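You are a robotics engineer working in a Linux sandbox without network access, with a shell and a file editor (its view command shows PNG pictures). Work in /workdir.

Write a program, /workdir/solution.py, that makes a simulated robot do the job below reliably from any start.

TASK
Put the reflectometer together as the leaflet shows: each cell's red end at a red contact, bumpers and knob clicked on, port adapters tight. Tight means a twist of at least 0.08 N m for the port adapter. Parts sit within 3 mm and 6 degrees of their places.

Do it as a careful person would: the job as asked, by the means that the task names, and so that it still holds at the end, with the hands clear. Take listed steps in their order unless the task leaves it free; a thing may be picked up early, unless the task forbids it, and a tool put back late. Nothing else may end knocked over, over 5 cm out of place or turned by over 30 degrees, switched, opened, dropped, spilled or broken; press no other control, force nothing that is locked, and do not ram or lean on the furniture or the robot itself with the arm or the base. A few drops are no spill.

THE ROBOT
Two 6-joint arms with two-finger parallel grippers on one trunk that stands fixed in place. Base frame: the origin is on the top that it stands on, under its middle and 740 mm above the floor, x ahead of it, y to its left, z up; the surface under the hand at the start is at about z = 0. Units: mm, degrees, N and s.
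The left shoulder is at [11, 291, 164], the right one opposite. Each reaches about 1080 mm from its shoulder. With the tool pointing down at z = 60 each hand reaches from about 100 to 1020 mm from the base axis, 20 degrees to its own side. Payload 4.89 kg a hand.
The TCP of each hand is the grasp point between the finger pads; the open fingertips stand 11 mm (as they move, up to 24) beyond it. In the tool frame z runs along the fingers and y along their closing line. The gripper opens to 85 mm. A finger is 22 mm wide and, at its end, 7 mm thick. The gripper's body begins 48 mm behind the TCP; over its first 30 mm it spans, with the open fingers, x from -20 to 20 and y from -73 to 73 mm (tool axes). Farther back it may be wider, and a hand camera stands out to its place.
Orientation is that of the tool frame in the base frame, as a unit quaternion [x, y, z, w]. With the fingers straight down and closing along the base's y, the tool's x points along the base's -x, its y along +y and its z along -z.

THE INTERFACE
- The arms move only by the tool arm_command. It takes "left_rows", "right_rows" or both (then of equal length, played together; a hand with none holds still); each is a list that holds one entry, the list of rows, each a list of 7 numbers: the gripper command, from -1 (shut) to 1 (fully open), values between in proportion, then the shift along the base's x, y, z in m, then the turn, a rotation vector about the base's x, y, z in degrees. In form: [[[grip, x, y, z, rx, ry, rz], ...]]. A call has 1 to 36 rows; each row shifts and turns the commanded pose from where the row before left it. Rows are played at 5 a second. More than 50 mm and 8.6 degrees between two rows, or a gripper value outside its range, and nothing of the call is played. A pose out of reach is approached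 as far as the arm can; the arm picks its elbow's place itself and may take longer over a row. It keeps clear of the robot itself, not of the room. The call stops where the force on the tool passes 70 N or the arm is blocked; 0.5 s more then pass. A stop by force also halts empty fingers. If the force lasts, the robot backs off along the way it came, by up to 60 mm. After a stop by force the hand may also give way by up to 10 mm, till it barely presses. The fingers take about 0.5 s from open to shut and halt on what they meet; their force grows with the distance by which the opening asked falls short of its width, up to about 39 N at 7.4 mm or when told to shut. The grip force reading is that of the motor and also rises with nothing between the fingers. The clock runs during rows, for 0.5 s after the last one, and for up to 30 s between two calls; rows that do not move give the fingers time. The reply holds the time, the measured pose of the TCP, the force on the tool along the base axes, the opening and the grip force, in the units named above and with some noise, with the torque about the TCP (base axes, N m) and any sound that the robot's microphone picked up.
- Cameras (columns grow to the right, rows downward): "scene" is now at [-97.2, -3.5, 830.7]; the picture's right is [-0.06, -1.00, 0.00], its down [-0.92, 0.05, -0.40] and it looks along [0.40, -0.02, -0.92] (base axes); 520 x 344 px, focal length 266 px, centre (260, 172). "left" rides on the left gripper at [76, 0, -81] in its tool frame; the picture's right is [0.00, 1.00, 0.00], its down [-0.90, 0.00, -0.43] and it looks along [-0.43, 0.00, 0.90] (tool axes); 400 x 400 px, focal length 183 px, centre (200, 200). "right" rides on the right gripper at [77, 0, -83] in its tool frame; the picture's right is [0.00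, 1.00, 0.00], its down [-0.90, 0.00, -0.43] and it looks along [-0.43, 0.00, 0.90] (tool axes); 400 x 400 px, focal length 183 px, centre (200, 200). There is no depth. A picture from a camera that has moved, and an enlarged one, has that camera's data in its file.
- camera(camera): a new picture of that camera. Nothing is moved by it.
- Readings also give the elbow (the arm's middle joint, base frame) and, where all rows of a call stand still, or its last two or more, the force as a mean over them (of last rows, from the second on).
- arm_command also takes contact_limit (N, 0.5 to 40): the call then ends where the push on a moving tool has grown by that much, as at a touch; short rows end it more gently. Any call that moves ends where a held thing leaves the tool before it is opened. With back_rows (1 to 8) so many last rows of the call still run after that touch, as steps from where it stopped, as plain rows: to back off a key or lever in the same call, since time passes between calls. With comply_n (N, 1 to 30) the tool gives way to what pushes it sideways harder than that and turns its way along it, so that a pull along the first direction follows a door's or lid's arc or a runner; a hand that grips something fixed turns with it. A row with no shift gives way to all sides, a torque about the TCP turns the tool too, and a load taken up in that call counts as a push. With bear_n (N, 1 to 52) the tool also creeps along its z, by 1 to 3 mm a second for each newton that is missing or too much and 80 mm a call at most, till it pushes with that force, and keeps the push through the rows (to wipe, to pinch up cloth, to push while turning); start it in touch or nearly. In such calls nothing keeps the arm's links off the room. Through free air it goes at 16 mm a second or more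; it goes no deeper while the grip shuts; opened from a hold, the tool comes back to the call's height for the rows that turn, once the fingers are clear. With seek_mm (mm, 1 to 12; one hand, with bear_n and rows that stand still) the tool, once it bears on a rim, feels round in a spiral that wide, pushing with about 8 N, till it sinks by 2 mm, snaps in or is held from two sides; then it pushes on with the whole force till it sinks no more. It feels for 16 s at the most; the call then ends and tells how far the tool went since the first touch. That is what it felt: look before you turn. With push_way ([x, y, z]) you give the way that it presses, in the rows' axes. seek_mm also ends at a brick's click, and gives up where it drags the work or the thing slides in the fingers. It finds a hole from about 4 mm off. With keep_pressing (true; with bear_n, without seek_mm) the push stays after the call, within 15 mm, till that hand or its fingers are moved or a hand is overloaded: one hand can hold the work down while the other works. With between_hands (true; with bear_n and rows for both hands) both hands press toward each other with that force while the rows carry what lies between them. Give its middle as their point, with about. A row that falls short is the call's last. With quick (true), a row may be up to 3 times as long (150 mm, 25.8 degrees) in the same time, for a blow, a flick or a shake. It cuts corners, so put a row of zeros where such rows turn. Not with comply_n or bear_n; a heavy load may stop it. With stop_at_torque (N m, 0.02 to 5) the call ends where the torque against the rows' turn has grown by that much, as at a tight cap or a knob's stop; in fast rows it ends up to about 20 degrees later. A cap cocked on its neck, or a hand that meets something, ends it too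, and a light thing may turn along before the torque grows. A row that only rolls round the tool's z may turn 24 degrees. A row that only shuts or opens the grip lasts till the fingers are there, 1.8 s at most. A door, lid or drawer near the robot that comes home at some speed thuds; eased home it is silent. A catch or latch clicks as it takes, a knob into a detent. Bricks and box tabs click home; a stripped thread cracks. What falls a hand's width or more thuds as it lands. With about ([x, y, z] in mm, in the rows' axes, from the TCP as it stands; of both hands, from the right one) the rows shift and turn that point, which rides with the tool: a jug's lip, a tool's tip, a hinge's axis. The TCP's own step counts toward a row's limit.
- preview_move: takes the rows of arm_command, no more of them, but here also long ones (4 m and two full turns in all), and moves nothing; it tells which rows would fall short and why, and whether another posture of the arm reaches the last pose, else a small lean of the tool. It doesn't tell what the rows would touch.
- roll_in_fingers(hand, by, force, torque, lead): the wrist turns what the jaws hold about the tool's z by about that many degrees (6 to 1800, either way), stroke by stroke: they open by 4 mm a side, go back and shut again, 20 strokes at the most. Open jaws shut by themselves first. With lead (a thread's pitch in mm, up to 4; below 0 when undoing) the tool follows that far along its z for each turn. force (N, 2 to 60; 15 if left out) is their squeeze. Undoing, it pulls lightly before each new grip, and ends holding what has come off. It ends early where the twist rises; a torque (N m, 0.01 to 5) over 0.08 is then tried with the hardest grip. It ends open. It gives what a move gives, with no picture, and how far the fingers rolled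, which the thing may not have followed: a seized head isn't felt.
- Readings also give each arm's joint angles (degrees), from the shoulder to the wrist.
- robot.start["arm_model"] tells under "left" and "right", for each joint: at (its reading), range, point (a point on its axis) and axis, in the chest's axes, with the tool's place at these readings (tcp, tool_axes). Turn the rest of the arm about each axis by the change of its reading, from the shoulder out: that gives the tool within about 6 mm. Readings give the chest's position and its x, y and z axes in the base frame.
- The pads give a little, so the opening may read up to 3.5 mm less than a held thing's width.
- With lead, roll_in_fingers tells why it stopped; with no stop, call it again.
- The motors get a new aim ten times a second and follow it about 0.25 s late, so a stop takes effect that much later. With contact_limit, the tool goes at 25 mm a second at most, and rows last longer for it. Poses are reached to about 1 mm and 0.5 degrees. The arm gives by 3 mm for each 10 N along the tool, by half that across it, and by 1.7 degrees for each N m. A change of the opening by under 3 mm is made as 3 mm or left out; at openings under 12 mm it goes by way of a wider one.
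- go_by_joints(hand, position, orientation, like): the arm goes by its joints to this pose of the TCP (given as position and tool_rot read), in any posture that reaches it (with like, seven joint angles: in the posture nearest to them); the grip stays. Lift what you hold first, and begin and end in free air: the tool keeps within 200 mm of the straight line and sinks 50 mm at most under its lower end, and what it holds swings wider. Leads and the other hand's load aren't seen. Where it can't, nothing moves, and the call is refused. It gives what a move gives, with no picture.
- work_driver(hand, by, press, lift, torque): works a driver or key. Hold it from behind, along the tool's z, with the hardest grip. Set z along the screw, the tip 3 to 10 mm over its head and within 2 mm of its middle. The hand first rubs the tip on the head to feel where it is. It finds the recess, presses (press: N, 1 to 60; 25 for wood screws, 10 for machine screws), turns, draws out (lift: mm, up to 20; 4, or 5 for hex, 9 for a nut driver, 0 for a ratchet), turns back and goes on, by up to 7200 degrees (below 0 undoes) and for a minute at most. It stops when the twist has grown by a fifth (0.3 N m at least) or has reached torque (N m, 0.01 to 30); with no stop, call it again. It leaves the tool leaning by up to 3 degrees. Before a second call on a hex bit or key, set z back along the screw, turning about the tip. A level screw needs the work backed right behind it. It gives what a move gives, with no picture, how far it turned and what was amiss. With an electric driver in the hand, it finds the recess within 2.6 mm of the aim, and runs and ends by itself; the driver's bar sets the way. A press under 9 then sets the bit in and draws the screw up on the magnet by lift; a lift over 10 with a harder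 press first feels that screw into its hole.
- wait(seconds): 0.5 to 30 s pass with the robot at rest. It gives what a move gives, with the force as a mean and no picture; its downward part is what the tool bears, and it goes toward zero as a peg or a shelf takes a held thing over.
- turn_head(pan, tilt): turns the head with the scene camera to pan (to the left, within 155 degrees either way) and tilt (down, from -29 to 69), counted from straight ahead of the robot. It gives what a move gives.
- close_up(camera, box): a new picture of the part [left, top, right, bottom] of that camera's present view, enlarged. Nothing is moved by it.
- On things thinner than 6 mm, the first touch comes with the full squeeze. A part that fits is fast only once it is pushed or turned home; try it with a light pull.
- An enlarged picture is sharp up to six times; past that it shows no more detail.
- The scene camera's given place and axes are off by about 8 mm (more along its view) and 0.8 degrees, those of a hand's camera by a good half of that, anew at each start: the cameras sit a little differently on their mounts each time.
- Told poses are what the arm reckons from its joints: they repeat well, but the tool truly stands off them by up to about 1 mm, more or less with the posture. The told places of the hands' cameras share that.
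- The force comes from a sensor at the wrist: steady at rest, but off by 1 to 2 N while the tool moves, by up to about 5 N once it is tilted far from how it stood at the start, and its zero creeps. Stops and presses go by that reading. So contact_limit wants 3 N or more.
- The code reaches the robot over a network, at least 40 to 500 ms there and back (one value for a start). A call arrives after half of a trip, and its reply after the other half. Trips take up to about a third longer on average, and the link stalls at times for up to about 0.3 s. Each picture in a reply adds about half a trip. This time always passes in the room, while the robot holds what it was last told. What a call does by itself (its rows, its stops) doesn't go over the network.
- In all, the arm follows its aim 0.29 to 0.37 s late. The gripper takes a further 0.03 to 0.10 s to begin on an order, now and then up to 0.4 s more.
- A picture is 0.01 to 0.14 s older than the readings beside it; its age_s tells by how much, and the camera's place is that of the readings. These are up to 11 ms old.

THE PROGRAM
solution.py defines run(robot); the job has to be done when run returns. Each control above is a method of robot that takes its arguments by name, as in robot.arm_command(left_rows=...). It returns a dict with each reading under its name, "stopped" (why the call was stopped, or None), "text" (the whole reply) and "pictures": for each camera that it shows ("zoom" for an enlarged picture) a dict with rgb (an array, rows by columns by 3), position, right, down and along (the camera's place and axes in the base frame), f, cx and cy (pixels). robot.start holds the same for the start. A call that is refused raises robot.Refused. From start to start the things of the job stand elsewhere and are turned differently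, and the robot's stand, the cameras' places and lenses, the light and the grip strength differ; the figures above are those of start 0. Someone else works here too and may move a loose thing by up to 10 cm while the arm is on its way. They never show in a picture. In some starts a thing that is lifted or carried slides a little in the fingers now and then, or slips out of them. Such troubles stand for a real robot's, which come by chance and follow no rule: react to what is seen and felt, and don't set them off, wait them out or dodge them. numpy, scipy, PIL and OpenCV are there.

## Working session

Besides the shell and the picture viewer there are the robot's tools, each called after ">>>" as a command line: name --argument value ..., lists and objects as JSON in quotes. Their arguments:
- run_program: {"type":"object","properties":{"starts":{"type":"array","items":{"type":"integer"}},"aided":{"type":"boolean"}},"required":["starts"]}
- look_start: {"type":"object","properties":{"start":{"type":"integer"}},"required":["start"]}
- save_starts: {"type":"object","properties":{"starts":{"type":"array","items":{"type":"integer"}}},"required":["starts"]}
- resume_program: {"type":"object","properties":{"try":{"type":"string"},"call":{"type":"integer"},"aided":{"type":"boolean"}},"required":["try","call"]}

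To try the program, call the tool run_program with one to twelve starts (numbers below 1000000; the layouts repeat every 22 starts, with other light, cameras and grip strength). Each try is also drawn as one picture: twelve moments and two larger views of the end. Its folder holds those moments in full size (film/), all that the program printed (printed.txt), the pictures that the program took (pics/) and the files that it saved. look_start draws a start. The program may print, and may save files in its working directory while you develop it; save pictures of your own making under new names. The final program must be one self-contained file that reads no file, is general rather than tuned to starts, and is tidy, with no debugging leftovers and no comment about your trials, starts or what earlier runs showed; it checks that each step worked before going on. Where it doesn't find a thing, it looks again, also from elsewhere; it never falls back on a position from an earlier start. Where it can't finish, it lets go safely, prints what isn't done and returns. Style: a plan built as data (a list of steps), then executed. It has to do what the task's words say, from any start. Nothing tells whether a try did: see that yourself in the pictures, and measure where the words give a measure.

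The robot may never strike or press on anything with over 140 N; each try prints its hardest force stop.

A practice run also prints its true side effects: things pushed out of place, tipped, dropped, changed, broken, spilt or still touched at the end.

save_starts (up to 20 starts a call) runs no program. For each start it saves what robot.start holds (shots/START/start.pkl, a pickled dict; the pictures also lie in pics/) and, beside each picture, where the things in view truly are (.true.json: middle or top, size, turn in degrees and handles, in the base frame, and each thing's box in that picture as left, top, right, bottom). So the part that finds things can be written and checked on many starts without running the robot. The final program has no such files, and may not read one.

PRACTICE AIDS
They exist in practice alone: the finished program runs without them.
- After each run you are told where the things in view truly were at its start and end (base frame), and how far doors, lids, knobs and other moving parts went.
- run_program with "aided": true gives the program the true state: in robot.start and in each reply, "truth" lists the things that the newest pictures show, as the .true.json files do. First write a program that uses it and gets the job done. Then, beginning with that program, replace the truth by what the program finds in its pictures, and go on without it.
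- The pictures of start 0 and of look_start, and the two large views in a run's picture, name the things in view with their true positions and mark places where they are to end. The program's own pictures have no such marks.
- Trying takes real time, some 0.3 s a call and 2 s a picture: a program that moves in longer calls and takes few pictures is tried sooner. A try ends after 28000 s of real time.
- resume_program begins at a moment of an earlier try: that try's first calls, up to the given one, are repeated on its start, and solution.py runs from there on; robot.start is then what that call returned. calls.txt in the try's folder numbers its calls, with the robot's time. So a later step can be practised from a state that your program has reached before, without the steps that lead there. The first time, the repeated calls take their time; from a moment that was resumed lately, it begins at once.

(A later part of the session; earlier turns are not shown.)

```bash
cd /workdir; cat src/00_head.py src/10_geometry.py src/20_parts.py
```

```text
"""Assembles the reflectometer as its leaflet shows."""

import contextlib
import copy
import functools
import itertools
import math
from collections import namedtuple
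from dataclasses import dataclass

import cv2
import numpy as np
from numpy.linalg import norm
from scipy.spatial.transform import Rotation

# --------------------------------------------------------------------------- poses

UP = np.array([0.0, 0.0, 1.0])


def spin(vector):
    return Rotation.from_rotvec(vector, degrees=True).as_matrix()


def spin_of(matrix):
    return Rotation.from_matrix(matrix[:3, :3]).as_rotvec(degrees=True)


def frame(rotation=None, position=(0, 0, 0)):
    pose = np.eye(4)
    pose[:3, 3] = position
    if rotation is not None:
        pose[:3, :3] = rotation[:3, :3]
    return pose


def at(x=0.0, y=0.0, z=0.0, yaw=0.0):
    c, s = math.cos(math.radians(yaw)), math.sin(math.radians(yaw))
    return np.array([[c, -s, 0, x], [s, c, 0, y], [0, 0, 1, z], [0, 0, 0, 1.0]])


def inv(pose):
    return frame(pose[:3, :3].T, -pose[:3, :3].T @ pose[:3, 3])


def carry(pose, points):
    return np.asarray(points, float) @ pose[:3, :3].T + pose[:3, 3]


def unit(vectors):
    return vectors / (norm(vectors, axis=-1, keepdims=True) + 1e-12)


def wrap(angle, period=360.0):
    return (angle + period / 2) % period - period / 2


def yaw_of(pose):
    return math.degrees(math.atan2(-pose[0, 1], pose[1, 1]))


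def tilt_of(pose):
    return math.degrees(math.acos(np.clip(pose[2, 2], -1, 1)))


def shifted(pose, shift):
    return frame(pose, pose[:3, 3] + shift)


def apart(a, b):
    """A distance between two poses, in which ten degrees count as about 25 mm."""
    return norm((a - b) * [100, 100, 100, 1])


def nudged(pose, step):
    """The pose shifted by step[:3] and turned by step[3:], both in its own axes."""
    return pose @ frame(spin(step[3:]), step[:3])


# --------------------------------------------------------------------------- solids

PAINT = {
    "table": (122, 127, 136), "hole": (55, 57, 62), "black": (58, 58, 62), "finger": (25, 25, 25),
    "white": (232, 230, 230), "grey": (155, 158, 164), "knob": (200, 203, 212), "glass": (160, 163, 172),
    "tray": (220, 214, 202), "steel": (212, 212, 218), "chrome": (212, 212, 218), "brass": (242, 212, 120),
    "gilt": (235, 195, 90), "orange": (240, 112, 45), "red": (205, 48, 52), "yellow": (250, 205, 60),
    "green": (50, 160, 72), "blue": (45, 75, 200), "teal": (50, 122, 146), "board": (42, 118, 66),
}
OTHER_LIGHT = {**PAINT, "steel": (118, 119, 124), "glass": (42, 52, 68), "brass": PAINT["white"]}
SIDE_PAINT = {"steel": (77, 77, 81), "brass": (85, 62, 20), "knob": (135, 138, 146), "tray": (140, 136, 128)}
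MIRRORS = ("chrome", "gilt")


class Solid:
    """A convex piece of a part: its bounding planes, and points and tangents along its edges."""

    def __init__(self, planes, points, tangents, paint, drum=None):
        self.planes, self.points, self.tangents = np.array(planes, float), points, tangents
        self.paint, self.drum = paint, drum
        self.middle = (points.max(0) + points.min(0)) / 2
        self.radius = norm(points - self.middle, axis=1).max() * 1.1 + 0.5

    def moved(self, pose):
        normals = self.planes[:, :3] @ pose[:3, :3].T
        return Solid(np.c_[normals, self.planes[:, 3] + normals @ pose[:3, 3]], carry(pose, self.points),
                     self.tangents @ pose[:3, :3].T, self.paint, self.drum and (pose @ self.drum[0], *self.drum[1:]))

    def edges(self, eye):
        """Edge points and tangents, with the outline that a drum's side has from the eye."""
        if self.drum is None or self.drum[1] < 2.5:
            return self.points, self.tangents
        foot, height, r0, r1 = self.drum
        x, y, z = carry(inv(foot), eye)
        count = int(min(height / 2.1 + 1, 14))
        share = np.tile((np.arange(count) + 0.5) / count, 2)
        graze = math.acos(np.clip((r0 + (r1 - r0) * z / height) / (math.hypot(x, y) + 1e-6), -1, 1))
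        angle = math.atan2(y, x) + np.repeat([graze, -graze], count)
        out = np.c_[np.cos(angle), np.sin(angle), 0 * angle]
        side = out * (r1 - r0) + UP * height
        return (np.vstack([self.points, carry(foot, out * r0 + side * share[:, None])]),
                np.vstack([self.tangents, unit(side) @ foot[:3, :3].T]))

    def cloud(self):
        """Points on the edges, round the sides and all over the first face, which is the top."""
        normal, across = self.planes[0, :3], unit(np.cross(self.planes[0, :3], self.planes[2, :3]))
        axes = np.array([across, np.cross(normal, across)])
        spans = [np.linspace(a.min() + 0.01, a.max() - 0.01, int(min(np.ptp(a) / 3.5, 50)) + 2)
                 for a in axes @ self.points.T]
        grid = np.stack(np.meshgrid(*spans), -1).reshape(-1, 2) @ axes + normal * self.planes[0, 3]
        points = np.vstack([self.points, grid[np.all(grid @ self.planes[:, :3].T < self.planes[:, 3] + 0.01, 1)]])
        on = points @ self.planes[:, :3].T > self.planes[:, 3] - 0.15
        rim, height = points[on[:, 0] & on[:, 2:].any(1)], self.planes[:2, 3].sum()
        return np.vstack([points, *(rim - normal * depth for depth in np.arange(7, height - 6, 7))])


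def prism(corners, z0, z1, paint):
    """An upright prism over a convex, anticlockwise polygon."""
    planes, points, tangents = [[0, 0, 1, z1], [0, 0, -1, -z0]], [], []
    for a, b in zip(corners, corners[1:] + corners[:1]):
        out = unit(np.array([b[1] - a[1], a[0] - b[0]], float))
        planes.append([*out, 0, out @ a])
        lines = [((*a, z1), (*b, z1)), ((*a, z0), (*b, z0)), ((*a, z0), (*a, z1))]
        for start, end in np.array(lines[:3 if z1 - z0 > 0.5 else 1], float):
            count = int(min(norm(end - start) / 2.9 + 1, 14))
            points.append(start + np.outer((np.arange(count) + 0.7) / (count + 0.4), end - start))
            tangents.append(np.tile(unit(end - start), (count, 1)))
    return Solid(planes, np.vstack(points), np.vstack(tangents), paint)


def box(x, y, long, wide, z0, z1, paint):
    corners = [(x + i * long / 2, y + j * wide / 2) for i, j in ((1, 1), (-1, 1), (-1, -1), (1, -1))]
    return prism(corners, z0, z1, paint)


def drum(x, y, radius, z0, z1, paint, top=None):
    """An upright cylinder, or a cone's stump where the top has a radius of its own."""
    top = radius if top is None else top
    slope = (radius - top) / (z1 - z0)
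    planes = [[0, 0, 1, z1], [0, 0, -1, -z0]]
    for angle in np.linspace(0, 2 * np.pi, 24, endpoint=False):
        c, s = math.cos(angle), math.sin(angle)
        planes.append(np.array([c, s, slope, c * x + s * y + radius + slope * z0]) / math.hypot(1, slope))
    angle = np.linspace(0, 2 * np.pi, int(8.1 + 2.3 * radius), endpoint=False)
    out = np.c_[np.cos(angle), np.sin(angle), 0 * angle]
    rims = [[x, y, z1] + out * top, [x, y, z0] + out * radius][:2 if z1 - z0 > 0.5 else 1]
    tangents = np.tile(np.cross(UP, out), (len(rims), 1))
    return Solid(planes, np.vstack(rims), tangents, paint, (at(x, y, z0), z1 - z0, radius, top))


def blunt(radius, z0, shoulder, z1, top, paint, x=0, y=0):
    """An upright cylinder with a chamfer from its shoulder to its top."""
    return [drum(x, y, radius, z0, shoulder, paint), drum(x, y, radius, shoulder, z1, paint, top)]


def patch(x, y, long, wide, z, paint):
    return box(x, y, long, wide, z, z + 0.05, paint)


def disc(x, y, radius, z, paint):
    return drum(x, y, radius, z, z + 0.05, paint)


def fence(x, y, long, wide, thick, z0, z1, paint):
    """Four walls round a rectangle of the given inner size."""
    return ([box(x + s * (long + thick) / 2, y, thick, wide + 2 * thick, z0, z1, paint) for s in (1, -1)]
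            + [box(x, y + s * (wide + thick) / 2, long, thick, z0, z1, paint) for s in (1, -1)])


def octagon(x, y, cut):
    half = [(x, y - cut), (x - cut, y), (cut - x, y), (-x, y - cut)]
    return half + [(-a, -b) for a, b in half]


def corners_of(x, y):
    return [(x, y), (-x, -y), (-x, y), (x, -y)]


def palettes(solids):
    """The colours that a thing may show: bare metal and glass may glare or not."""
    return (PAINT, OTHER_LIGHT) if solids[0].paint in ("steel", "brass") else (PAINT,)


# For each ray: how far it goes, and the shaded colour, the body and the normal of what it meets,
# and whether that is a metal side that mirrors its surroundings.
Hits = namedtuple("Hits", "depth colour owner normal mirror")


def cast(bodies, eye, rays, palette=PAINT):
    """What unit rays from the eye meet of (solids, pose) bodies."""
    depth, owner, mirror = np.full(len(rays), 1e6), np.full(len(rays), -1), np.zeros(len(rays), bool)
    colour, normal = np.tile(np.array(PAINT["table"], float), (len(rays), 1)), np.tile(UP, (len(rays), 1))
    for index, (solids, pose) in enumerate(bodies):
        origin, ways = carry(inv(pose), eye), rays @ pose[:3, :3]
        to = np.array([solid.middle for solid in solids]) - origin
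        passing = (to ** 2).sum(1) - (ways @ to.T) ** 2 < np.array([solid.radius for solid in solids]) ** 2
        for which in np.flatnonzero(passing.any(0)):
            solid, near = solids[which], np.flatnonzero(passing[:, which])
            rate = ways[near] @ solid.planes[:, :3].T + 1e-12
            reach = (solid.planes[:, 3] - solid.planes[:, :3] @ origin) / rate
            entering = np.where(rate < 0, reach, -np.inf)
            face, enter = entering.argmax(1), entering.max(1)
            hit = (enter < np.where(rate > 0, reach, np.inf).min(1)) & (enter > 0) & (enter < depth[near])
            near = near[hit]
            depth[near], owner[near], normal[near] = enter[hit], index, solid.planes[face[hit], :3] @ pose[:3, :3].T
            upward = np.clip(normal[near, 2], 0, 1)
            mirror[near] = (upward < 0.9) & (solid.paint in MIRRORS)
            top = np.array((PAINT if index else palette)[solid.paint])
            side = np.array(SIDE_PAINT.get(solid.paint, 0.36 * top))
            colour[near] = side + np.outer(upward ** 2, top - side)
    return Hits(depth, colour, owner, normal, mirror)


def gap(boxes, pose, points, radii=0.0):
    """The least distance from posed boxes (low and high corners) to points or balls."""
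    if not len(points):
        return np.inf
    local = carry(inv(pose), points)[:, None]
    outside = np.maximum(boxes[:, 0] - local, local - boxes[:, 1])
    distance = norm(np.maximum(outside, 0), axis=2) + np.minimum(outside.max(2), 0)
    return float((distance.min(1) - radii).min())

# --------------------------------------------------------------------------- the parts

# Where the fingertips go in a part's frame, the yaw of the hand there, the width held, a penalty,
# and how much wider the fingers stand on their way there.
Grip = namedtuple("Grip", "x y z yaw width cost spare", defaults=[0.0, 9.0])


class Kind:
    """A kind of thing: its model with the origin under its middle, its colour and its grips.

    It looks the same after each turn by period degrees; 0 means that it is round.
    A part that lies on another face is a kind of its own, which a quarter turn takes toward upright.
    """

    def __init__(self, name, solids, tint, period, grips=(), count=1):
        self.name, self.solids, self.tint, self.period = name, solids, tint, period
        self.grips, self.count = grips, count
        self.cloud = np.vstack([solid.cloud() for solid in solids])
        self.bounds = np.array([[self.cloud.min(0), self.cloud.max(0)]])
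        self.size = np.ptp(self.cloud, axis=0)
        self.radius = norm(self.cloud[:, :2], axis=1).max()
        self.large = self.radius > 80
        self.turns = np.array([name != "cell", 1, period > 0], float)
        self.part, self.lies, self.righted, self.twin = self, [self], None, None

    def freedom(self, shift, turn):
        return (*shift, *(self.turns * turn))

    def tilted(self, turn):
        """The pose that turns the thing about its middle."""
        return frame(spin(turn), UP * self.size[2] / 2) @ at(z=-self.size[2] / 2)

    def tipped(self, axis, width, droop=0):
        """Adds the way the part lies after a quarter turn and a droop about x or y, along which it has that width."""
        turn = at(z=(self.size[1 - axis] - self.size[2]) / 2) @ self.tilted(90 * np.eye(3)[axis])
        lying = frame(spin(droop * np.eye(3)[axis])) @ turn
        lying = shifted(lying, carry(turn, self.cloud).min(0) - carry(lying, self.cloud).min(0))
        grips = [Grip(0, 0, 6, 90 * axis - 90, width), Grip(0, 0, 6, 90 * axis, self.size[2])]
        kind = Kind(self.name, [solid.moved(lying) for solid in self.solids], self.tint,
                    self.part.period if self.righted else 360, grips if self.part.period else grips[:1])
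        kind.part, kind.righted, kind.turns = self.part, (self, turn), np.round(abs(turn[:3, :3]) @ self.turns)
        self.part.lies.append(kind)
        return kind


POSTS = corners_of(98, 56)
BAYS = [(-66, 1), (-34, -1), (-2, 1)]
KEYS = {"green": (36, -6), "yellow": (64, -6), "blue": (36, -33), "red": (64, -33)}
PORTS = [(-56, 40), (-16, 40)]
SHAFT = (50, 27)


def back_shell():
    outer, inner = octagon(98, 56, 18), octagon(95, 53, 16.8)
    solids = [prism(inner, 0, 3, "black")]
    solids += [prism([outer[i - 1], outer[i], inner[i], inner[i - 1]], 0, 27, "black") for i in range(8)]
    for x, y in POSTS:
        solids += [drum(x, y, 12, 0, 27, "orange"), *blunt(3, 27, 43, 44, 2.1, "chrome", x, y)]
    for x, y in corners_of(72, 44):
        solids += [drum(x, y, 4, 3, 24, "black"), drum(x, y, 1.7, 24, 31, "gilt", 1.1)]
    for x, red in BAYS:
        solids += [box(x, 35.2 * red, 14, 4, 3, 20, "red"), box(x, -35.2 * red, 14, 4, 3, 20, "chrome"),
                   patch(x, 22.6 * red, 7, 1.9, 3, "white"), patch(x, 22.6 * red, 1.9, 7, 3, "white"),
                   patch(x, -19.4 * red, 6.6, 3.3, 3, "white")]
        solids += [box(x + a, b, 3, 3, 3, 13, "black") for a, b in corners_of(11.1, 24)]
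    return solids + fence(34, 0, 27, 61, 2.4, 3, 8, "grey") + fence(72, 0, 23, 39, 2.4, 3, 8, "grey")


def keypad_board():
    solids = [box(0, 0, 160, 100, 0, 2, "board"), *fence(-32, -4, 88.8, 56.8, 2.4, 2, 5, "white"),
              box(*SHAFT, 16, 16, 2, 11, "chrome"), drum(*SHAFT, 2.3, 11, 26.4, "gilt"),
              box(7, 41, 30, 14, 2, 12, "chrome")]
    solids += [disc(x, y, 2.6, 2, "hole") for x, y in corners_of(72, 44)]
    solids += [disc(*KEYS[colour], 10, 2, colour) for colour in ("green", "yellow", "red")]
    for x, y in KEYS.values():
        solids += blunt(2.5, 2, 7, 8, 1.8, "white", x, y)
    chips = [(-44, 39, 14, 12), (-24, 39, 10, 10), (-50, -42, 14, 8), (-28, -42, 10, 8), (-8, -42, 14, 8)]
    return solids + [box(*chip, 2, 3.2, "black") for chip in chips]


def front_shell():
    solids = [prism(octagon(97.9, 55.9, 18.8), 0, 13, "teal"), patch(-32, -4, 81.7, 49.8, 13, "hole"),
              disc(*SHAFT, 4.4, 13, "hole"), box(-36, 40, 64, 20, 13, 23, "teal")]
    for x, y in POSTS:
        solids += [drum(x, y, 10.8, 0, 6, "teal"), disc(x, y, 4.35, 6, "hole")]
    solids += [disc(x, y, 8.1, 13, "hole") for x, y in KEYS.values()]
    return solids + [drum(x, y, 3.1, 23, 28.5, "chrome") for x, y in PORTS]


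def cell():
    upright = [drum(0, 0, 9.2, -32.1, 19.1, "green"), drum(0, 0, 9.2, 19.1, 31.2, "red"),
               drum(0, 0, 7, -32.5, -32.1, "chrome"), drum(0, 0, 3, 31.2, 32.5, "chrome")]
    return [solid.moved(frame(spin([0, 90, 0]), (0, 0, 9.2))) for solid in upright]


def key_cap(colour):
    solids = [drum(0, 0, 9.1, 0, 2.7, colour, 8.9), *blunt(7.05, 2.7, 16.4, 19, 5.3, colour),
              disc(0, 0, 3.1, -0.05, "hole")]
    return Kind(colour + " key cap", solids, colour, 0, [Grip(0, 0, 6, 0, 14)])


def cell_tray():
    pegs = [box(x + a, b, 3, 3, 6, 16, "tray") for x in (-38, 0, 38) for a, b in corners_of(11.3, 24)]
    return [box(0, 0, 126, 80, 0, 6, "tray"), *pegs]


BACK = Kind("back shell", back_shell(), "orange", 360)
CELL = Kind("cell", cell(), "green", 360,
            [*(Grip(x, 0, 4.5, 0, 18.4, abs(x) / 4) for x in (0, 7, -7)), Grip(0, 0, 3, 90, 65, 4)], 3)
LASER = Kind("laser module", [box(0, 0, 60.2, 26.2, 0, 16.8, "steel"), patch(0, 0, 52, 9, 16.8, "white")],
             "pale", 180, [Grip(0, 0, 7, 0, 26), Grip(0, 0, 7, 90, 60, 1)])
DETECTOR = Kind("detector module", [box(0, 0, 38.2, 22.2, 0, 16.8, "brass"), patch(0, 0, 30, 9, 16.8, "white")],
                "yellow pale", 180, [Grip(0, 0, 7, 0, 22), Grip(0, 0, 7, 90, 38)])
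BOARD = Kind("keypad board", keypad_board(), "green", 360, [Grip(7, 41, 4, 90, 30)])
DISPLAY = Kind("display module", [box(0, 0, 88, 56, 0, 11, "steel"), patch(0, 0, 84, 52, 11, "glass")],
               "pale", 180, [Grip(0, 0, 4.5, 0, 56)])
CAPS = {colour: key_cap(colour) for colour in KEYS}
FRONT = Kind("front shell", front_shell(), "teal", 360, [Grip(-13, 40, 14.8, 0, 20)])
BUMPER = Kind("corner bumper", [*blunt(11.88, 0, 12.7, 15.5, 9.45, "orange"), disc(0, 0, 3.8, -0.05, "hole")],
              "orange", 0, [Grip(0, 0, 3, 0, 24)], 4)
ADAPTER = Kind("port adapter", [drum(0, 0, 9.9, 0, 12, "steel", 9.55), *blunt(5, 12, 18.2, 19, 4.4, "chrome"),
                                disc(0, 0, 1.7, 19, "finger"), disc(0, 0, 4.1, -0.05, "finger")],
               "pale", 0, [Grip(0, 0, 3, 0, 19.5)], 2)
KNOB = Kind("jog knob", [*blunt(11.8, 0, 12.5, 14.3, 10.4, "knob"), disc(0, 0, 3.2, -0.05, "hole")],
            "pale", 0, [Grip(0, 0, 3, 0, 23.6)])
TRAY = Kind("cell tray", cell_tray(), "bright warm", 180)
STAND = Kind("board rest", [box(0, 0, 124, 72, 0, 4, "tray"), *(box(x, 0, 8, 72, 4, 15, "tray") for x in (55.5, -55.5))],
             "bright warm", 180)
LEAFLET_SLOPE, LEAFLET_FACE = frame(spin([0, -60, 0])), np.array([[(0, -211, 0), (303, 211, 3)]])
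LEAFLET_PICTURES = [(48, 105), (48, -105), *itertools.product((128, 215), (-152, -50, 50, 152))]
LEAFLET = Kind("leaflet", [box(151.5, 0, 303, 422, 0, 3, "tray").moved(LEAFLET_SLOPE)], "warm", 360)
LEAFLET.cloud = LEAFLET.cloud * [0.85, 1.07, 1.04] - [3, 0, 0]  # Its light easel gets a wider berth.
LOOSE = [FRONT, BOARD, CELL, TRAY, STAND, DISPLAY, LASER, DETECTOR, *CAPS.values(), BUMPER, ADAPTER, KNOB]

for _part in (LASER, DETECTOR, BUMPER, KNOB):
    _part.twin = _part.tipped(0, _part.grips[-1].width).tipped(0, _part.grips[-1].width)
for _part in (LASER, DETECTOR):
    _part.tipped(1, _part.grips[0].width)
for _part in CAPS.values():
    _part.tipped(1, 16.5, 8).tipped(1, 18.4, -8)
ADAPTER.tipped(1, 19.5).tipped(1, 19.5)
ADAPTER.tipped(1, 19.5, 35)

# --------------------------------------------------------------------------- the plan

# A part, the part that takes it, its seat on that, the depth of the fit (mm), how it is made fast
# and how far (mm) it stands proud of its seat until then.
Step = namedtuple("Step", "kind base seat depth finish rest", defaults=[None, 0.0])

PLAN = [
    *(Step(CELL, BACK, at(x, 0, 3, 90 * red), 17) for x, red in BAYS),
    Step(LASER, BACK, at(34, 0, 3, 90), 5),
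    Step(DETECTOR, BACK, at(72, 0, 3, 90), 5),
    Step(BOARD, BACK, at(0, 0, 24), 7),
    *(Step(CAPS[colour], BOARD, at(*KEYS[colour], 2), 6) for colour in ("red", "blue", "yellow", "green")),
    Step(DISPLAY, BOARD, at(-32, -4, 2), 3),
    Step(FRONT, BACK, at(0, 0, 27), 17),
    *(Step(BUMPER, BACK, at(x, y, 33), 11, "click", 1.2) for x, y in POSTS),
    *(Step(ADAPTER, FRONT, at(x, y, 23), 5.5, "screw", 3.3) for x, y in PORTS),
    Step(KNOB, BOARD, at(*SHAFT, 17), 9.5, "click", 1.2),
]
```

```bash
cd /workdir; cat src/30_vision.py
```

```text
# --------------------------------------------------------------------------- fitting models to pictures

def likeliest(options):
    """Sorts (something, merit, ...) options, the best first."""
    return sorted(options, key=lambda option: -option[1])


def features(rgb):
    """Brightness and two colour opponents, scaled so that shading counts for less than hue."""
    r, g, b = np.moveaxis(np.asarray(rgb, np.float32), -1, 0)
    level = np.maximum(np.maximum(r, g), b) + 25
    return np.stack([0.5 * np.log(level), (r - g) / level, ((r + g) / 2 - b) / level], -1)


def sharp_lines(traits):
    """How clearly a sharp edge of any contrast passes each pixel, as a vector at twice the angle of its normal."""
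    def squared_slope(image):
        return np.sum((cv2.Sobel(image, -1, 1, 0) + 1j * cv2.Sobel(image, -1, 0, 1)) ** 2, 2) / 64

    slope = squared_slope(traits)
    sharpness = abs(slope) ** 0.5 - 1.2 * abs(squared_slope(cv2.GaussianBlur(traits, (0, 0), 2.5))) ** 0.5
    grain = max(0.003, 1.5 * np.percentile(sharpness, 75))
    return np.float32(unit(np.dstack([slope.real, slope.imag])) * np.clip(sharpness / grain / 2 - 0.5, 0, 1)[..., None])


class View:
    """A picture with its camera's pose, corrected by the error of the camera's mount."""

    def __init__(self, picture, mount, gain=1.0):
        left, _, right = np.linalg.svd(np.column_stack([picture[k] for k in ("right", "down", "along")]))
        self.told = frame(left @ right, picture["position"])
        self.focal, self.centre = picture["f"], np.array([picture["cx"], picture["cy"]]) - 0.5
        self.robot, self.lines = [], None
        rgb = np.asarray(picture["rgb"], np.float32)
        glare = np.clip((rgb.min(2, keepdims=True) - 215) / 30, 0, 1)
        gain = np.float32(gain)
        self.set_colours(rgb * (gain + glare * (gain.max() - gain)))
        self.set_mount(mount)

    @property
    def well_lit(self):
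        return self.lines is None

    def set_colours(self, rgb):
        self.rgb, self.size = rgb, np.array(rgb.shape[1::-1])
        self.traits = features(cv2.GaussianBlur(rgb, (0, 0), 0.8))

    def set_mount(self, mount):
        self.pose = self.told @ mount
        self.eye = self.pose[:3, 3]

    def shrunk(self, factor):
        if factor < 1.2:
            return self
        small = copy.copy(self)
        small.set_colours(cv2.resize(self.rgb, None, fx=1 / factor, fy=1 / factor, interpolation=cv2.INTER_AREA))
        small.focal, small.centre = self.focal / factor, (self.centre + 0.5) / factor - 0.5
        if not self.well_lit:
            lines = cv2.GaussianBlur(self.lines, (0, 0), 0.5 * factor) * max(1.0, 0.8 * factor)
            small.lines = cv2.resize(lines, None, fx=1 / factor, fy=1 / factor, interpolation=cv2.INTER_AREA)
        return small

    def badly_lit(self, point, scale=3.5):
        """The view, at most so many pixels to the mm, for a thing whose edges may show with any contrast."""
        dim = copy.copy(self.shrunk(float(self.scale(point)) / scale))
        dim.lines = sharp_lines(dim.traits)
        return dim

    def muted(self, bodies):
        """A badly lit view in which the edges that known bodies account for count for less."""
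        grid = np.stack(np.meshgrid(*map(np.arange, self.size)), -1)
        hits = cast([*bodies, *self.robot], self.eye, self.rays(grid.reshape(-1, 2)))
        drawn = np.c_[features(hits.colour), hits.normal, np.minimum(hits.depth, 400) / 50].reshape(*grid.shape[:2], -1)
        known = cv2.GaussianBlur(sharp_lines(np.float32(drawn)), (0, 0), 1.5)
        muted = copy.copy(self)
        muted.lines = self.lines * (1 - np.clip(2 * np.sum(known * unit(self.lines), 2, keepdims=True), 0, 0.7))
        return muted

    def unbounded(self):
        """The same camera with no edge to its picture and no robot in it, to count what could show."""
        wide = copy.copy(self)
        wide.centre, wide.size, wide.robot = self.centre + 1e4, self.size + 2e4, []
        return wide

    def project(self, points):
        local = (np.asarray(points, float) - self.eye) @ self.pose[:3, :3]
        return local[..., :2] / np.maximum(local[..., 2:], 1.0) * self.focal + self.centre

    def scale(self, points):
        """Pixels for each mm at these points."""
        return self.focal / np.maximum((np.asarray(points, float) - self.eye) @ self.pose[:3, 2], 1.0)

    def rays(self, pixels):
        flat = (np.asarray(pixels, float) - self.centre) / self.focal
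        return unit(np.concatenate([flat, np.ones_like(flat[..., :1])], -1)) @ self.pose[:3, :3].T

    def on_plane(self, pixels, z):
        rays = self.rays(pixels)
        return self.eye + rays * ((z - self.eye[2]) / np.minimum(rays[..., 2:], -1e-3))

    def resting_on(self, bodies, point):
        """A point drawn toward the eye until it lies a little in front of the bodies."""
        ray = unit(point - self.eye)
        return self.eye + ray * min(cast(bodies, self.eye, ray[None]).depth[0] - 8, norm(point - self.eye))

    def inside(self, pixels, margin=0):
        return np.all((pixels >= margin) & (pixels <= self.size - 1 - margin), -1)


def sample(image, pixels):
    return cv2.remap(image, np.asarray(pixels, np.float32), None, cv2.INTER_LINEAR,
                     borderMode=cv2.BORDER_REPLICATE)


class Outline:
    """The edges of a posed model that a view should show, each with the contrast to be expected."""

    def __init__(self, view, solids, pose, others, palette=PAINT, most=1500):
        eye = carry(inv(pose), view.eye)
        points, tangents = (np.vstack(each) for each in zip(*(solid.edges(eye) for solid in solids)))
        world = carry(pose, points)
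        pixels, scale = view.project(world), view.scale(world)
        along = view.project(world + tangents @ pose[:3, :3].T) - pixels
        normals = unit(along[:, ::-1] * [1, -1])
        index = np.flatnonzero(view.inside(pixels, 4) & (norm(along, axis=1) > 0.25 * scale))
        aside = normals[index] * np.maximum(0.4 * scale[index], 0.8)[:, None]
        rays = view.rays(np.vstack([pixels[index] + aside, pixels[index] - aside]))
        hits = cast([(solids, pose), *others, *view.robot], view.eye, rays, palette)
        depth, colour, owner, facing, mirror = (np.array(np.split(each, 2)) for each in hits)
        behind, slack = depth - norm(world[index] - view.eye, axis=1), 1.5 + 2.0 / scale[index]
        own, sides = (owner == 0) & (abs(behind) < 2 * slack), features(colour)
        contrast, bend = sides[0] - sides[1], norm(facing[0] - facing[1], axis=1)
        crease = own.all(0) & (norm(contrast[:, 1:], axis=1) < 0.2)
        rim, rounded = crease & (sides[..., 0].max(0) > 2.65), crease & (bend > 0.1) & (bend < 0.72)
        strength = norm(contrast, axis=1) + 0.1 * ~(crease | view.well_lit)
        keep = own.any(0) & (own | (behind > -slack)).all(0) & (strength > 0.07) & ~rounded
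        keep &= rim | ~(mirror.any(0) & view.well_lit)
        keep &= np.cumsum(keep) % (keep.sum() // most + 1) == 0
        self.view, self.index = view, index[keep]
        self.points, self.normals, self.scale = points[self.index], normals[self.index], scale[self.index]
        self.strength = np.minimum(strength, np.where(~crease & view.well_lit, 0.45, 0.15))[keep]
        self.way = unit(contrast[keep]).astype(np.float32)

    def response(self, pixels, normals):
        """How much of the expected contrast shows at pixels (edges by trials by 2)."""
        if not self.view.well_lit:
            (a, b), (x, y) = np.moveaxis(sample(self.view.lines, pixels), -1, 0), np.moveaxis(normals, -1, 0)
            return a * (x * x - y * y) + 2 * b * x * y - abs(b * (x * x - y * y) / 2 - a * x * y)
        change = sample(self.view.traits, pixels + 1.5 * normals) - sample(self.view.traits, pixels - 1.5 * normals)
        wanted = np.einsum("etc,ec->et", change, self.way)
        stray = np.sqrt(np.maximum(np.einsum("etc,etc->et", change, change) - wanted ** 2, 0))
        return (wanted - 0.4 * stray) / self.strength[:, None]

    def match(self, pose, reach):
        """The pixel at which each edge is found within reach (mm), and whether it is."""
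        pixels = self.view.project(carry(pose, self.points))
        span = np.maximum(reach * self.scale, 1.5)
        steps = np.arange(-math.ceil(2 * span.max()) - 3, math.ceil(2 * span.max()) + 4) / 2
        normals = self.normals[:, None]
        line = pixels[:, None] + steps[:, None] * normals
        response = self.response(line, normals)
        peak = (response >= np.roll(response, 1, 1)) & (response >= np.roll(response, -1, 1))
        away = abs(steps) / span[:, None]
        merit = np.where(peak & (away <= 1), np.minimum(response, 0.8) * (1 - 0.4 * away), 0)
        best, rows = merit.argmax(1), np.arange(len(pixels))
        found = (merit[rows, best] > 0) & (response[rows, best] > np.maximum(0.2, 0.025 / self.strength))
        slope = norm(sample(self.view.rgb, line + normals) - sample(self.view.rgb, line - normals), axis=-1)
        slope = slope * (abs(steps - steps[best][:, None]) <= 1.5)
        weight = np.maximum(slope - 0.6 * slope.max(1, keepdims=True), 0) + 1e-9
        return pixels + self.normals * (weight @ steps / weight.sum(1))[:, None], found

    def share_found(self, pose, reach):
        return self.strength @ self.match(pose, reach)[1] / self.strength.sum() if len(self.points) else 0.0


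def likeliest_outline(view, solids, pose, others, reach):
    outlines = [Outline(view, solids, pose, others, palette) for palette in palettes(solids)]
    return max(outlines, key=lambda each: each.share_found(pose, reach)) if outlines[1:] else outlines[0]


def steps_within(limit, stride):
    return np.arange(-int(limit / stride), int(limit / stride) + 1) * stride


def scan(view, solids, poses, shifts, others):
    """Of similar poses, each tried with all the shifts, the one where most edges show, and their share."""
    best = poses[len(poses) // 2], 0.0
    choice = palettes(solids) if view.well_lit else palettes(solids)[-1:]
    outlines = [Outline(view, solids, best[0], others, palette, 240) for palette in choice]
    for outline, pose in itertools.product([each for each in outlines if len(each.points) >= 8], poses):
        pixels = view.project(carry(pose, outline.points)[:, None] + shifts)
        response = np.clip(outline.response(pixels, outline.normals[:, None]), -0.15, 0.7)
        share = outline.strength @ response / outline.strength.sum() / 0.7
        if share.max() > best[1]:
            best = shifted(pose, shifts[share.argmax()]), share.max()
    return best


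def sweep(view, solids, pose, others, reach, swing=0.0, rise=0.0):
    """The pose within reach (mm), swing (degrees of yaw) and rise (mm) where most edges show, and their share."""
    scale = float(view.scale(pose[:3, 3]))
    step = max(1.6 / scale, reach / 12)
    small, size = view.shrunk(step * scale / 1.6), max(norm(solid.points, axis=1).max() for solid in solids)
    toward = (view.eye - pose[:3, 3]) / max(view.eye[2] - pose[2, 3], 50)
    shifts = np.array([(x, y, 0) for x, y in itertools.product(steps_within(reach, step), repeat=2)
                       if math.hypot(x, y) <= reach + step / 2])
    lifts = steps_within(rise, 1.3 * step / size * max(view.eye[2] - pose[2, 3], 50))
    sectors = np.array_split(steps_within(swing, math.degrees(1.3 * step / size)), int(swing / 26) + 1)
    return likeliest(scan(small, solids, [frame(at(yaw=yaw) @ pose, pose[:3, 3] + lift * toward)
                                          for yaw in yaws for lift in lifts], shifts, others)
                     for yaws in sectors if len(yaws))[0]


def edge_equations(outline, pose, targets):
    """Distances (mm) from model edges to found ones, and their slopes by part pose and by mount."""
    view = outline.view
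    world = carry(pose, outline.points)
    local = carry(inv(view.pose), world)
    misses = np.sum((targets - view.project(world)) * outline.normals, 1) / outline.scale
    slope = np.c_[outline.normals, -np.sum(outline.normals * local[:, :2], 1) / local[:, 2]]
    own = slope @ view.pose[:3, :3].T @ pose[:3, :3]
    return misses, np.c_[own, np.radians(np.cross(outline.points, own)),
                         -slope, -np.radians(np.cross(local, slope))]


Fit = namedtuple("Fit", "pose support edges mount")
FLAT = (20, 20, 0, 0, 0, 20)


def fit(views, solids, pose, others=(), freedom=FLAT, reach=2.0, mount_freedom=(0,) * 6):
    """Fits a model to its edges in the views.

    The freedoms say how far (mm, degrees) the part's pose and the camera's mount may be off.
    The support is the share of the expected edges that show where the fitted model has them.
    """
    spread = np.array([*freedom, *mount_freedom], float)
    mount, moved = inv(views[0].told) @ views[0].pose, np.zeros(12)
    support, edges = 0.0, 0
    for searches in ((reach, 0.6 * reach), (0.4 * reach, 0.6)):
        outlines = [likeliest_outline(view, solids, pose, others, searches[0]) for view in views]
        outlines = [o for o in outlines if len(o.points)]
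        edges = sum(len(o.points) for o in outlines)
        if edges < 8:
            return Fit(pose, 0.0, edges, mount)
        strength = np.concatenate([o.strength for o in outlines])
        grain = np.concatenate([np.maximum(0.7 / o.scale, 0.25) for o in outlines])
        for search in searches:
            targets, found = zip(*(o.match(pose, search) for o in outlines))
            found = np.concatenate(found)
            for _ in range(4):
                parts = [edge_equations(o, pose, t) for o, t in zip(outlines, targets)]
                misses, slopes = (np.concatenate(each) for each in zip(*parts))
                limit = np.maximum(grain, 0.4 * search)
                weight = found * strength / (1 + (misses / limit) ** 2) ** 2 / grain ** 2
                slopes = slopes * spread
                step = np.linalg.solve(slopes.T @ (slopes * weight[:, None]) + np.eye(12),
                                       slopes.T @ (weight * misses) - moved)
                moved += step
                step *= spread
                pose = nudged(pose, step[:6])
                if any(mount_freedom):
                    mount = mount @ frame(spin(step[9:]), step[6:9])
                    for view in views:
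                        view.set_mount(mount)
        support = float(strength @ (found & (abs(misses) < 1.6 * grain)) / strength.sum())
    return Fit(pose, support, edges, mount)


def surface(view, solids, pose, others, palette=PAINT):
    """Pixels all over what shows of a posed model, but for mirrors, and the colours that the model gives them."""
    pixels = view.project(carry(pose, np.vstack([solid.points for solid in solids])))
    grid = np.stack(np.meshgrid(*np.linspace(pixels.min(0), pixels.max(0), 22).T), -1).reshape(-1, 2)
    grid = grid[view.inside(grid)]
    hits = cast([(solids, pose), *others, *view.robot], view.eye, view.rays(grid), palette)
    own = (hits.owner == 0) & ~hits.mirror
    return grid[own], hits.colour[own]


def has_hue(view, pixels, colours):
    seen, due = sample(view.traits, pixels[None])[0, :, 1:], features(colours)[:, 1:]
    return norm(seen - due, axis=1) < 0.16 + np.minimum(0.7 * norm(due, axis=1), 0.3)


def likeness(view, solids, pose, others):
    """The share of a posed model's visible surface that has the model's hue; red, the mark of a pole, counts most."""
    surfaces = [surface(view, solids, pose, others, palette) for palette in palettes(solids)]
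    return max([0.0] + [np.average(has_hue(view, pixels, colours), weights=1 + 5 * (features(colours)[:, 1] > 0.53))
                        for pixels, colours in surfaces if len(pixels) >= 20])


def novelty(view, solids, pose, others):
    """The share of a posed model's visible surface where no other thing would account for what is seen."""
    pixels, _ = surface(view, solids, pose, others)
    if not len(pixels):
        return 0.0
    hits = cast([*others, *view.robot], view.eye, view.rays(pixels))
    brighter = (sample(view.traits, pixels[None])[0] - features(hits.colour))[:, 0]
    return np.mean((hits.owner < 0) | ~has_hue(view, pixels, hits.colour) | (abs(brighter - 0.05) > 0.17))
```

```bash
cd /workdir; cat src/40_survey.py
```

```text
# --------------------------------------------------------------------------- finding things

WORK_AREA = np.array([[-70, -680], [730, 680]])
BEFORE_LEAFLET = np.array([[-560, -545], [150, 545]])
HUES = {"red": (-18, 9, 0.5), "orange": (9, 31, 0.5), "yellow": (31, 68, 0.28), "green": (90, 165, 0.25),
        "teal": (172, 208, 0.38), "blue": (212, 250, 0.5)}


@dataclass(eq=False)
class Thing:
    kind: Kind
    pose: np.ndarray
    seen_close: bool = False
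    tries: int = 0

    @property
    def body(self):
        return self.kind.solids, self.pose

    @property
    def cloud(self):
        return carry(self.pose, self.kind.cloud)

    @property
    def askew(self):
        return self.kind.righted or tilt_of(self.pose) > 4

    def count_in(self, things):
        """How many of the things are this part at this place."""
        return sum(other.kind.part is self.kind.part and norm((other.pose - self.pose)[:2, 3]) < 15 for other in things)

    def level(self, eye):
        """Takes a thing that was seen to lie nearly level, or nearly on the bench, to do just that."""
        middle = UP * self.kind.size[2] / 2
        if tilt_of(self.pose) < (1.5 if self.kind.large else 4):
            self.pose = at(*carry(self.pose, middle) - middle, yaw_of(self.pose))
            if self.pose[2, 3] < 2.5:
                sight = eye - self.pose[:3, 3]
                self.pose = shifted(self.pose, -sight * self.pose[2, 3] / sight[2])


def white_balance(view):
    """The gains that give the bench its nominal colour in a view that shows much of it."""
    grid = np.stack(np.meshgrid(*np.linspace([0, 0], view.size - 1, 70).T), -1).reshape(-1, 2)
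    ground = view.on_plane(grid, 0)
    colours = sample(view.rgb, grid[None, (abs(ground[:, 0] - 280) < 220) & (abs(ground[:, 1]) < 450)])[0] + 1
    colours = colours[np.ptp(colours, axis=1) < 0.35 * colours.max(1)]
    low, high = np.percentile(colours[:, 1], [55, 80])
    return np.array(PAINT["table"]) / np.median(colours[(colours[:, 1] >= low) & (colours[:, 1] <= high)], axis=0)


class Chart:
    """A view redrawn as from straight above, a pixel to the mm, and the coloured patches in it."""

    def __init__(self, view, area, z=12.0):
        self.view, self.corner, self.z, self.known = view, np.array(area[0], int), z, {}
        x, y = np.meshgrid(*(np.arange(int(a), int(b)) for a, b in zip(*area)))
        self.points = np.stack([x, y, np.full(x.shape, z)], -1)
        pixels = view.project(self.points)
        self.valid = view.inside(pixels)
        self.rgb = cv2.GaussianBlur(sample(view.rgb, pixels), (0, 0), 0.7)
        self.hue, self.saturation, self.value = cv2.split(cv2.cvtColor(self.rgb, cv2.COLOR_RGB2HSV))

    def masks(self, tint):
        if tint in HUES:
            low, high, least = HUES[tint]
            return [((self.hue - low) % 360 < high - low) & (self.saturation > least) & (self.value > 45)]
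        grey = self.saturation < 0.3
        if tint == "warm":
            return [grey & (cv2.blur(self.rgb[..., 0] - self.rgb[..., 2], (5, 5)) > -0.025 * self.value)]
        if tint == "bright":
            return [grey & (self.value > level) for level in (165, 195)]
        ground = cv2.medianBlur(np.clip(self.value / 1.5, 0, 255).astype(np.uint8), 61) * 1.5 + 1
        ratio = self.value / ground
        return [grey & (ratio > 1.3), (ratio > 1.15) | (ratio < 0.7), grey & ((ratio > 1.08) | (ratio < 0.8))]

    def patches_in(self, mask, trim):
        """The middle, yaw, length and width of each patch of a mask, without what is thinner than trim."""
        mask = cv2.morphologyEx((mask & self.valid).astype(np.uint8), cv2.MORPH_CLOSE, np.ones((3, 3)))
        mask = cv2.morphologyEx(mask, cv2.MORPH_OPEN, np.ones((trim, trim)))
        for contour in cv2.findContours(mask, cv2.RETR_LIST, cv2.CHAIN_APPROX_SIMPLE)[0]:
            middle, sides, yaw = cv2.minAreaRect(contour)
            if min(sides) >= 5 and cv2.contourArea(contour, True) <= 0:
                yield np.r_[self.corner + middle, self.z], yaw + 90 * (sides[1] > sides[0]), max(sides), min(sides)

    def patches(self, tint):
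        if tint not in self.known:
            self.known[tint] = [each for mask in self.masks(tint) for trim in (1, 5)
                                for each in self.patches_in(mask, trim)]
        return self.known[tint]

    def strangeness(self, things):
        """How far each pixel differs from what the known things would show there, and whether one is near."""
        view, points = self.view, self.points[::2, ::2]
        rays = unit(points - view.eye).reshape(-1, 3)
        _, colour, owner, _, _ = cast([thing.body for thing in things] + view.robot, view.eye, rays)
        change = features(self.rgb[::2, ::2]).reshape(-1, 3) - features(colour)
        for index in np.unique(owner):
            change[owner == index, 0] -= np.clip(np.median(change[owner == index, 0]), -0.6, 0.15)
            change[owner == index] *= index < 0 or index < len(things) and things[index].kind is not LEAFLET
        shaded = cv2.dilate(np.uint8(owner >= 0).reshape(points.shape[:2]), np.ones((15, 15)))
        change[(shaded.ravel() > 0) & (change[:, 0] < 0), 0] *= 0.4
        strange = norm(change, axis=1).reshape(shaded.shape)
        return [cv2.resize(image, self.valid.shape[::-1]) for image in (strange, shaded)]

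    def strangers(self, part, things):
        """The middles of the patches that could be a part and that no known thing accounts for, the likeliest first."""
        def value(image, point):
            return sample(image, [[point[:2] - self.corner]])[0, 0]

        strange, shaded = self.strangeness(things)
        tinted = np.any([self.masks(tint)[0] if tint in HUES else self.saturation < 0.42
                         for tint in part.tint.split()], axis=0)
        found, strength = [], np.minimum(cv2.blur(strange, (9, 9)), 0.6)
        for level in (0.13, 0.25, 0.4):
            for middle, _, long, wide in self.patches_in(tinted & (strange > level), 6):
                mismatch = abs(math.log(long * wide / part.size[0] / part.size[1]))
                if mismatch < 2 and long < 2.4 * part.radius + 25:
                    found.append((middle, value(strength, middle) - mismatch / 8))
        for middle, _, long, wide in self.patches_in(norm(sharp_lines(features(self.rgb)), axis=2) > 0.5, 1):
            if ("pale" in part.tint and value(self.saturation, middle) < 0.3 and not value(shaded, middle)
                    and part.size.min() < wide and 0.9 * part.size.max() < long < norm(part.size) + 12):
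                found.append((middle, 0.5))
        return [self.view.resting_on([thing.body for thing in things], middle) for middle, _ in likeliest(found)]

    def guesses(self, kind):
        """Rough poses of what might be things of a kind, each with how far off (mm, degrees) it may be."""
        guesses = []
        for middle, yaw, long, wide in itertools.chain(*map(self.patches, kind.tint.split())):
            if (0.6 * kind.size[0] < long < 1.15 * kind.size[0] + 22 and 0.4 * kind.size[1] < wide < kind.size[1] + 26
                    and all(norm(middle[:2] - pose[:2, 3]) > 5 for pose, _, _ in guesses)):
                swing = kind.period and (90 if long < 1.35 * wide else min(600 / kind.radius, 25))
                guesses += [(at(*middle[:2], 0, yaw + turn), 10 + kind.radius / 8, swing)
                            for turn in (0, 180)[:1 + (kind.period == 360)]]
        return guesses


def confirm(view, kind, pose, others, loose_height=False):
    """Fits a resting thing to a view from a pose close by; gives its pose and how well it is borne out."""
    tilt = 6 if kind is BOARD else 3 * (kind is CELL and loose_height)
    freedom = kind.freedom((20, 20, 10 * loose_height), (tilt, tilt, 20))
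    if kind.large:
        pose = fit([view.shrunk(2)], kind.solids, pose, others, freedom, 6).pose
    result = fit([view], kind.solids, pose, others, freedom)
    seen = min(1.0, 2.5 * result.edges / max(len(Outline(view.unbounded(), kind.solids, result.pose, ()).points), 1))
    return result.pose, seen * result.support * min(1.0, likeness(view, kind.solids, result.pose, others) / 0.7)


def find_leaflet(view):
    """The leaflet on its easel, known by the pattern of dark pictures on its paper."""
    face = np.array(list(itertools.product(range(6, 330, 12), range(-198, 200, 12), [3])))
    ink = np.all(abs(face[:, None, :2] - LEAFLET_PICTURES) < (24, 42), axis=2).any(1) | (face[:, 0] > 303)
    small, found = view.shrunk(8), []
    for x, yaw in itertools.product(range(300, 700, 8), range(-12, 13, 3)):
        places = np.array([(x, y, 0) for y in range(-400, 400, 8)])
        pixels = small.project(carry(at(yaw=yaw) @ LEAFLET_SLOPE, face) + places[:, None])
        seen = sample(small.traits[..., 0], pixels)
        match = unit(seen - seen.mean(1, keepdims=True)) @ unit(ink.mean() - ink)
        found.append((at(*places[match.argmax()], yaw), match.max()))
    pose, match = likeliest(found)[0]
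    note("leaflet", pose, match)  #DEV
    edges = fit([view.badly_lit(pose[:3, 3], 0.4)], LEAFLET.solids, pose, (), (6, 6, 0, 0, 0, 2), 14)
    return edges.pose if match > 0.45 else None


def find_shell(chart, kind, last_seen=None):
    """The back shell with what has been fitted to it, from two posts diagonally apart or near where it last was."""
    posts = []
    for middle, _, long, _ in chart.patches("orange"):
        if 12 < long < 60 and all(norm(middle - other) > 8 for other in posts):
            posts.append(middle)
    view, slant, found = chart.view, math.degrees(math.atan2(*POSTS[0][::-1])), []
    for a, b in itertools.combinations((view.on_plane(view.project(post), 22) for post in posts), 2):
        if abs(norm(b - a) / norm(POSTS[0]) - 2) < 0.15:
            for turn in (slant, -slant, 180 + slant, 180 - slant):
                pose = at(*(a + b)[:2] / 2, 0, math.degrees(math.atan2(*(b - a)[1::-1])) + turn)
                found.append(sweep(view.shrunk(2), kind.solids, pose, (), 12, 3))
    for x, y in itertools.product(steps_within(80, 80), repeat=2) if last_seen else ():
        found.append(sweep(view.shrunk(2), kind.solids, shifted(last_seen.pose, (x, y, 0)), (), 58, 6))
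    found = [confirm(view, kind, sweep(view, kind.solids, pose, (), 6, 2, 25)[0], (), True)
             for pose, _ in likeliest(found)[:4]]
    note("shell", *[each[1] for each in found])  #DEV
    return likeliest([(None, 0.5), *found])[0][0]


def find_loose(chart, kind, things):
    """The things of a kind that a chart shows besides the known things, the likeliest first."""
    view, others, trials = chart.view, [thing.body for thing in things], []
    for pose, reach, swing in chart.guesses(kind):
        ray = unit(pose[:3, 3] + UP * chart.z - view.eye)
        owner = cast(others + view.robot, view.eye, ray[None])[2][0]
        under = things[owner].kind if 0 <= owner < len(things) else None
        if owner < 0 or under in (TRAY, STAND) and kind.tint in HUES or kind.radius > 60 and under in LOOSE:
            floor = 14 if kind is BOARD else 5 * (under in (TRAY, STAND))
            trials.append(sweep(view, kind.solids, shifted(pose, ray * floor / ray[2]), others, reach, swing))
    trials = [confirm(view, kind, pose, others, kind.large)
              for pose, share in likeliest(trials)[:2 * kind.count + 4] if share > 0.15]
    found = []
    for pose, merit in likeliest(trials):
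        note("  candidate", kind.name, pose[:3, 3], yaw_of(pose), merit)  #DEV
        if merit > 0.5 and all(norm((thing.pose - pose)[:2, 3]) > 0.8 * kind.size[1] for thing in found):
            found.append(Thing(kind, pose))
    return found


def find_slid(view, solids, pads, others, twist):
    """Fits a part that may have slid and pivoted between the pads; a small change is the likelier."""
    sides, steps = (-1.2, 0, 1.2), steps_within(8, 0.6)
    slides = np.array(list(itertools.product(steps, sides, steps))) @ pads[:3, :3].T
    coarse, pitches = view.shrunk(2), sorted(steps_within(20, 2), key=abs)
    slid = [scan(coarse, solids, [pads @ frame(spin([0, pitch, 0]))], slides, others) for pitch in pitches]
    starts = [pads @ at(y=side) for side in sides] + [start for start, _ in slid[:1] + likeliest(slid[1:])[:3]]
    return max((fit([view], solids, start, others, (2, 1, 2, 0.5, 3, twist)) for start in starts),
               key=lambda each: each.support - norm((pads - each.pose) * [0.3, 0.3, 0.3, 0.01]))


def right_way_up(view, thing):
    """A thing's kind, or the kind that it is when turned over, by the print on a box's top or the bore in a foot."""
    part, (long, _, high) = thing.kind.part, thing.kind.size
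    if part.twin is None or thing.kind not in (part, part.twin):
        return thing.kind
    grid = np.stack(np.meshgrid(steps_within(0.27 * long, 0.4), steps_within(5.6, 0.4), high), -1)[:, :, 0]
    level = sample(view.traits, view.project(carry(thing.pose, grid)))[..., 0]
    darkness = np.percentile(cv2.morphologyEx(level, cv2.MORPH_BLACKHAT, np.ones((25, 25))), 93)
    note("mark", thing.kind.name, darkness)  #DEV
    return part if (darkness > 0.08) == bool(part.period) else part.twin


def rough_poses(views, kind, point):
    """Poses near a point in which a thing, flat or leaning, matches two views roughly, each with its freedom."""
    part, top, coarse = kind.part, views[0], [view.shrunk(2) for view in views]
    free, on_bench = kind.freedom((8, 8, 8), (10, 10, 10)), kind.freedom((8, 8, 0.2), (0.5, 0.5, 10))
    limit, stride = (32, 15) if part.large else (45, 20) if part.lies[1:] else (64, 15)
    tilts = {tuple(kind.turns * (*tilt, 0)) for tilt in itertools.product(steps_within(limit, stride), repeat=2)
             if norm(tilt) <= limit}
    seeds, turn = [], min(kind.period, part.period or 360)
    for tilt, z in itertools.product(sorted(tilts), (0, 28)):
        pose = at(*point[:2], z - carry(kind.tilted(tilt), kind.cloud)[:, 2].min()) @ kind.tilted(tilt)
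        seeds += [sweep(top, kind.solids, frame(at(yaw=yaw) @ pose, pose[:3, 3]), (), 18 + part.radius / 2, turn and 45)
                  for yaw in range(0, turn or 1, 90)]
    seeds = [(seed, share * min(likeness(top, kind.solids, seed, ()), 0.6)) for seed, share in likeliest(seeds)]
    seeds = [seed for seed, _ in likeliest(seeds)]
    raised = likeliest(fit(coarse, kind.solids, frame(seed, top.on_plane(top.project(seed[:3, 3]), z)), (), free, 5)
                       for seed in seeds[:10] for z in range(0, 60, 10))
    flat = [(seed, on_bench) for seed in seeds if seed[2, 3] < 1 and tilt_of(seed) < 1]
    return [(rough.pose, free) for rough in raised[:5]] + flat[:4]


def find_fallen(views, part, point, others):
    """The ways in which a part may lie at a point, anyhow and on anything, each with how well two views bear it out."""
    top, fine, trials = views[0], [view.badly_lit(point) for view in views], []
    fine = [view.shrunk(float(view.scale(point)) / 2) for view in fine]
    muted = [view.muted(others) for view in fine]
    for kind in part.lies:
        for start, freedom in rough_poses(muted, kind, point):
            starts = start, sweep(fine[0], kind.solids, start, (), 8, kind.period and 300 / kind.radius)[0]
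            pose = likeliest(fit(fine, kind.solids, each, (), freedom) for each in starts)[0].pose
            if carry(pose, kind.cloud)[:, 2].min() > -5:
                support = np.mean([fit([view], kind.solids, pose, (), kind.freedom((0.5,) * 3, (1,) * 3), 1.2).support
                                   for view in fine])
                clear = len(Outline(fine[0], kind.solids, shifted(pose, UP * 2), others).points)
                clear /= max(len(Outline(fine[0].unbounded(), kind.solids, pose, ()).points), 1)
                alike, new = (measure(top, kind.solids, pose, others) for measure in (likeness, novelty))
                merit = support * np.minimum([alike / 0.7, clear / 0.6, 0.5 + new], 1).prod()
                merit += 0.15 * new + 0.05 * (freedom[2] < 1)
                note("  fallen?", part.lies.index(kind), pose, support, clear, merit, new, "flat" * (freedom[2] < 1))  #DEV
                trials.append((Thing(kind, pose, True), merit - tilt_of(pose) / 400))
    return likeliest(trials)
```

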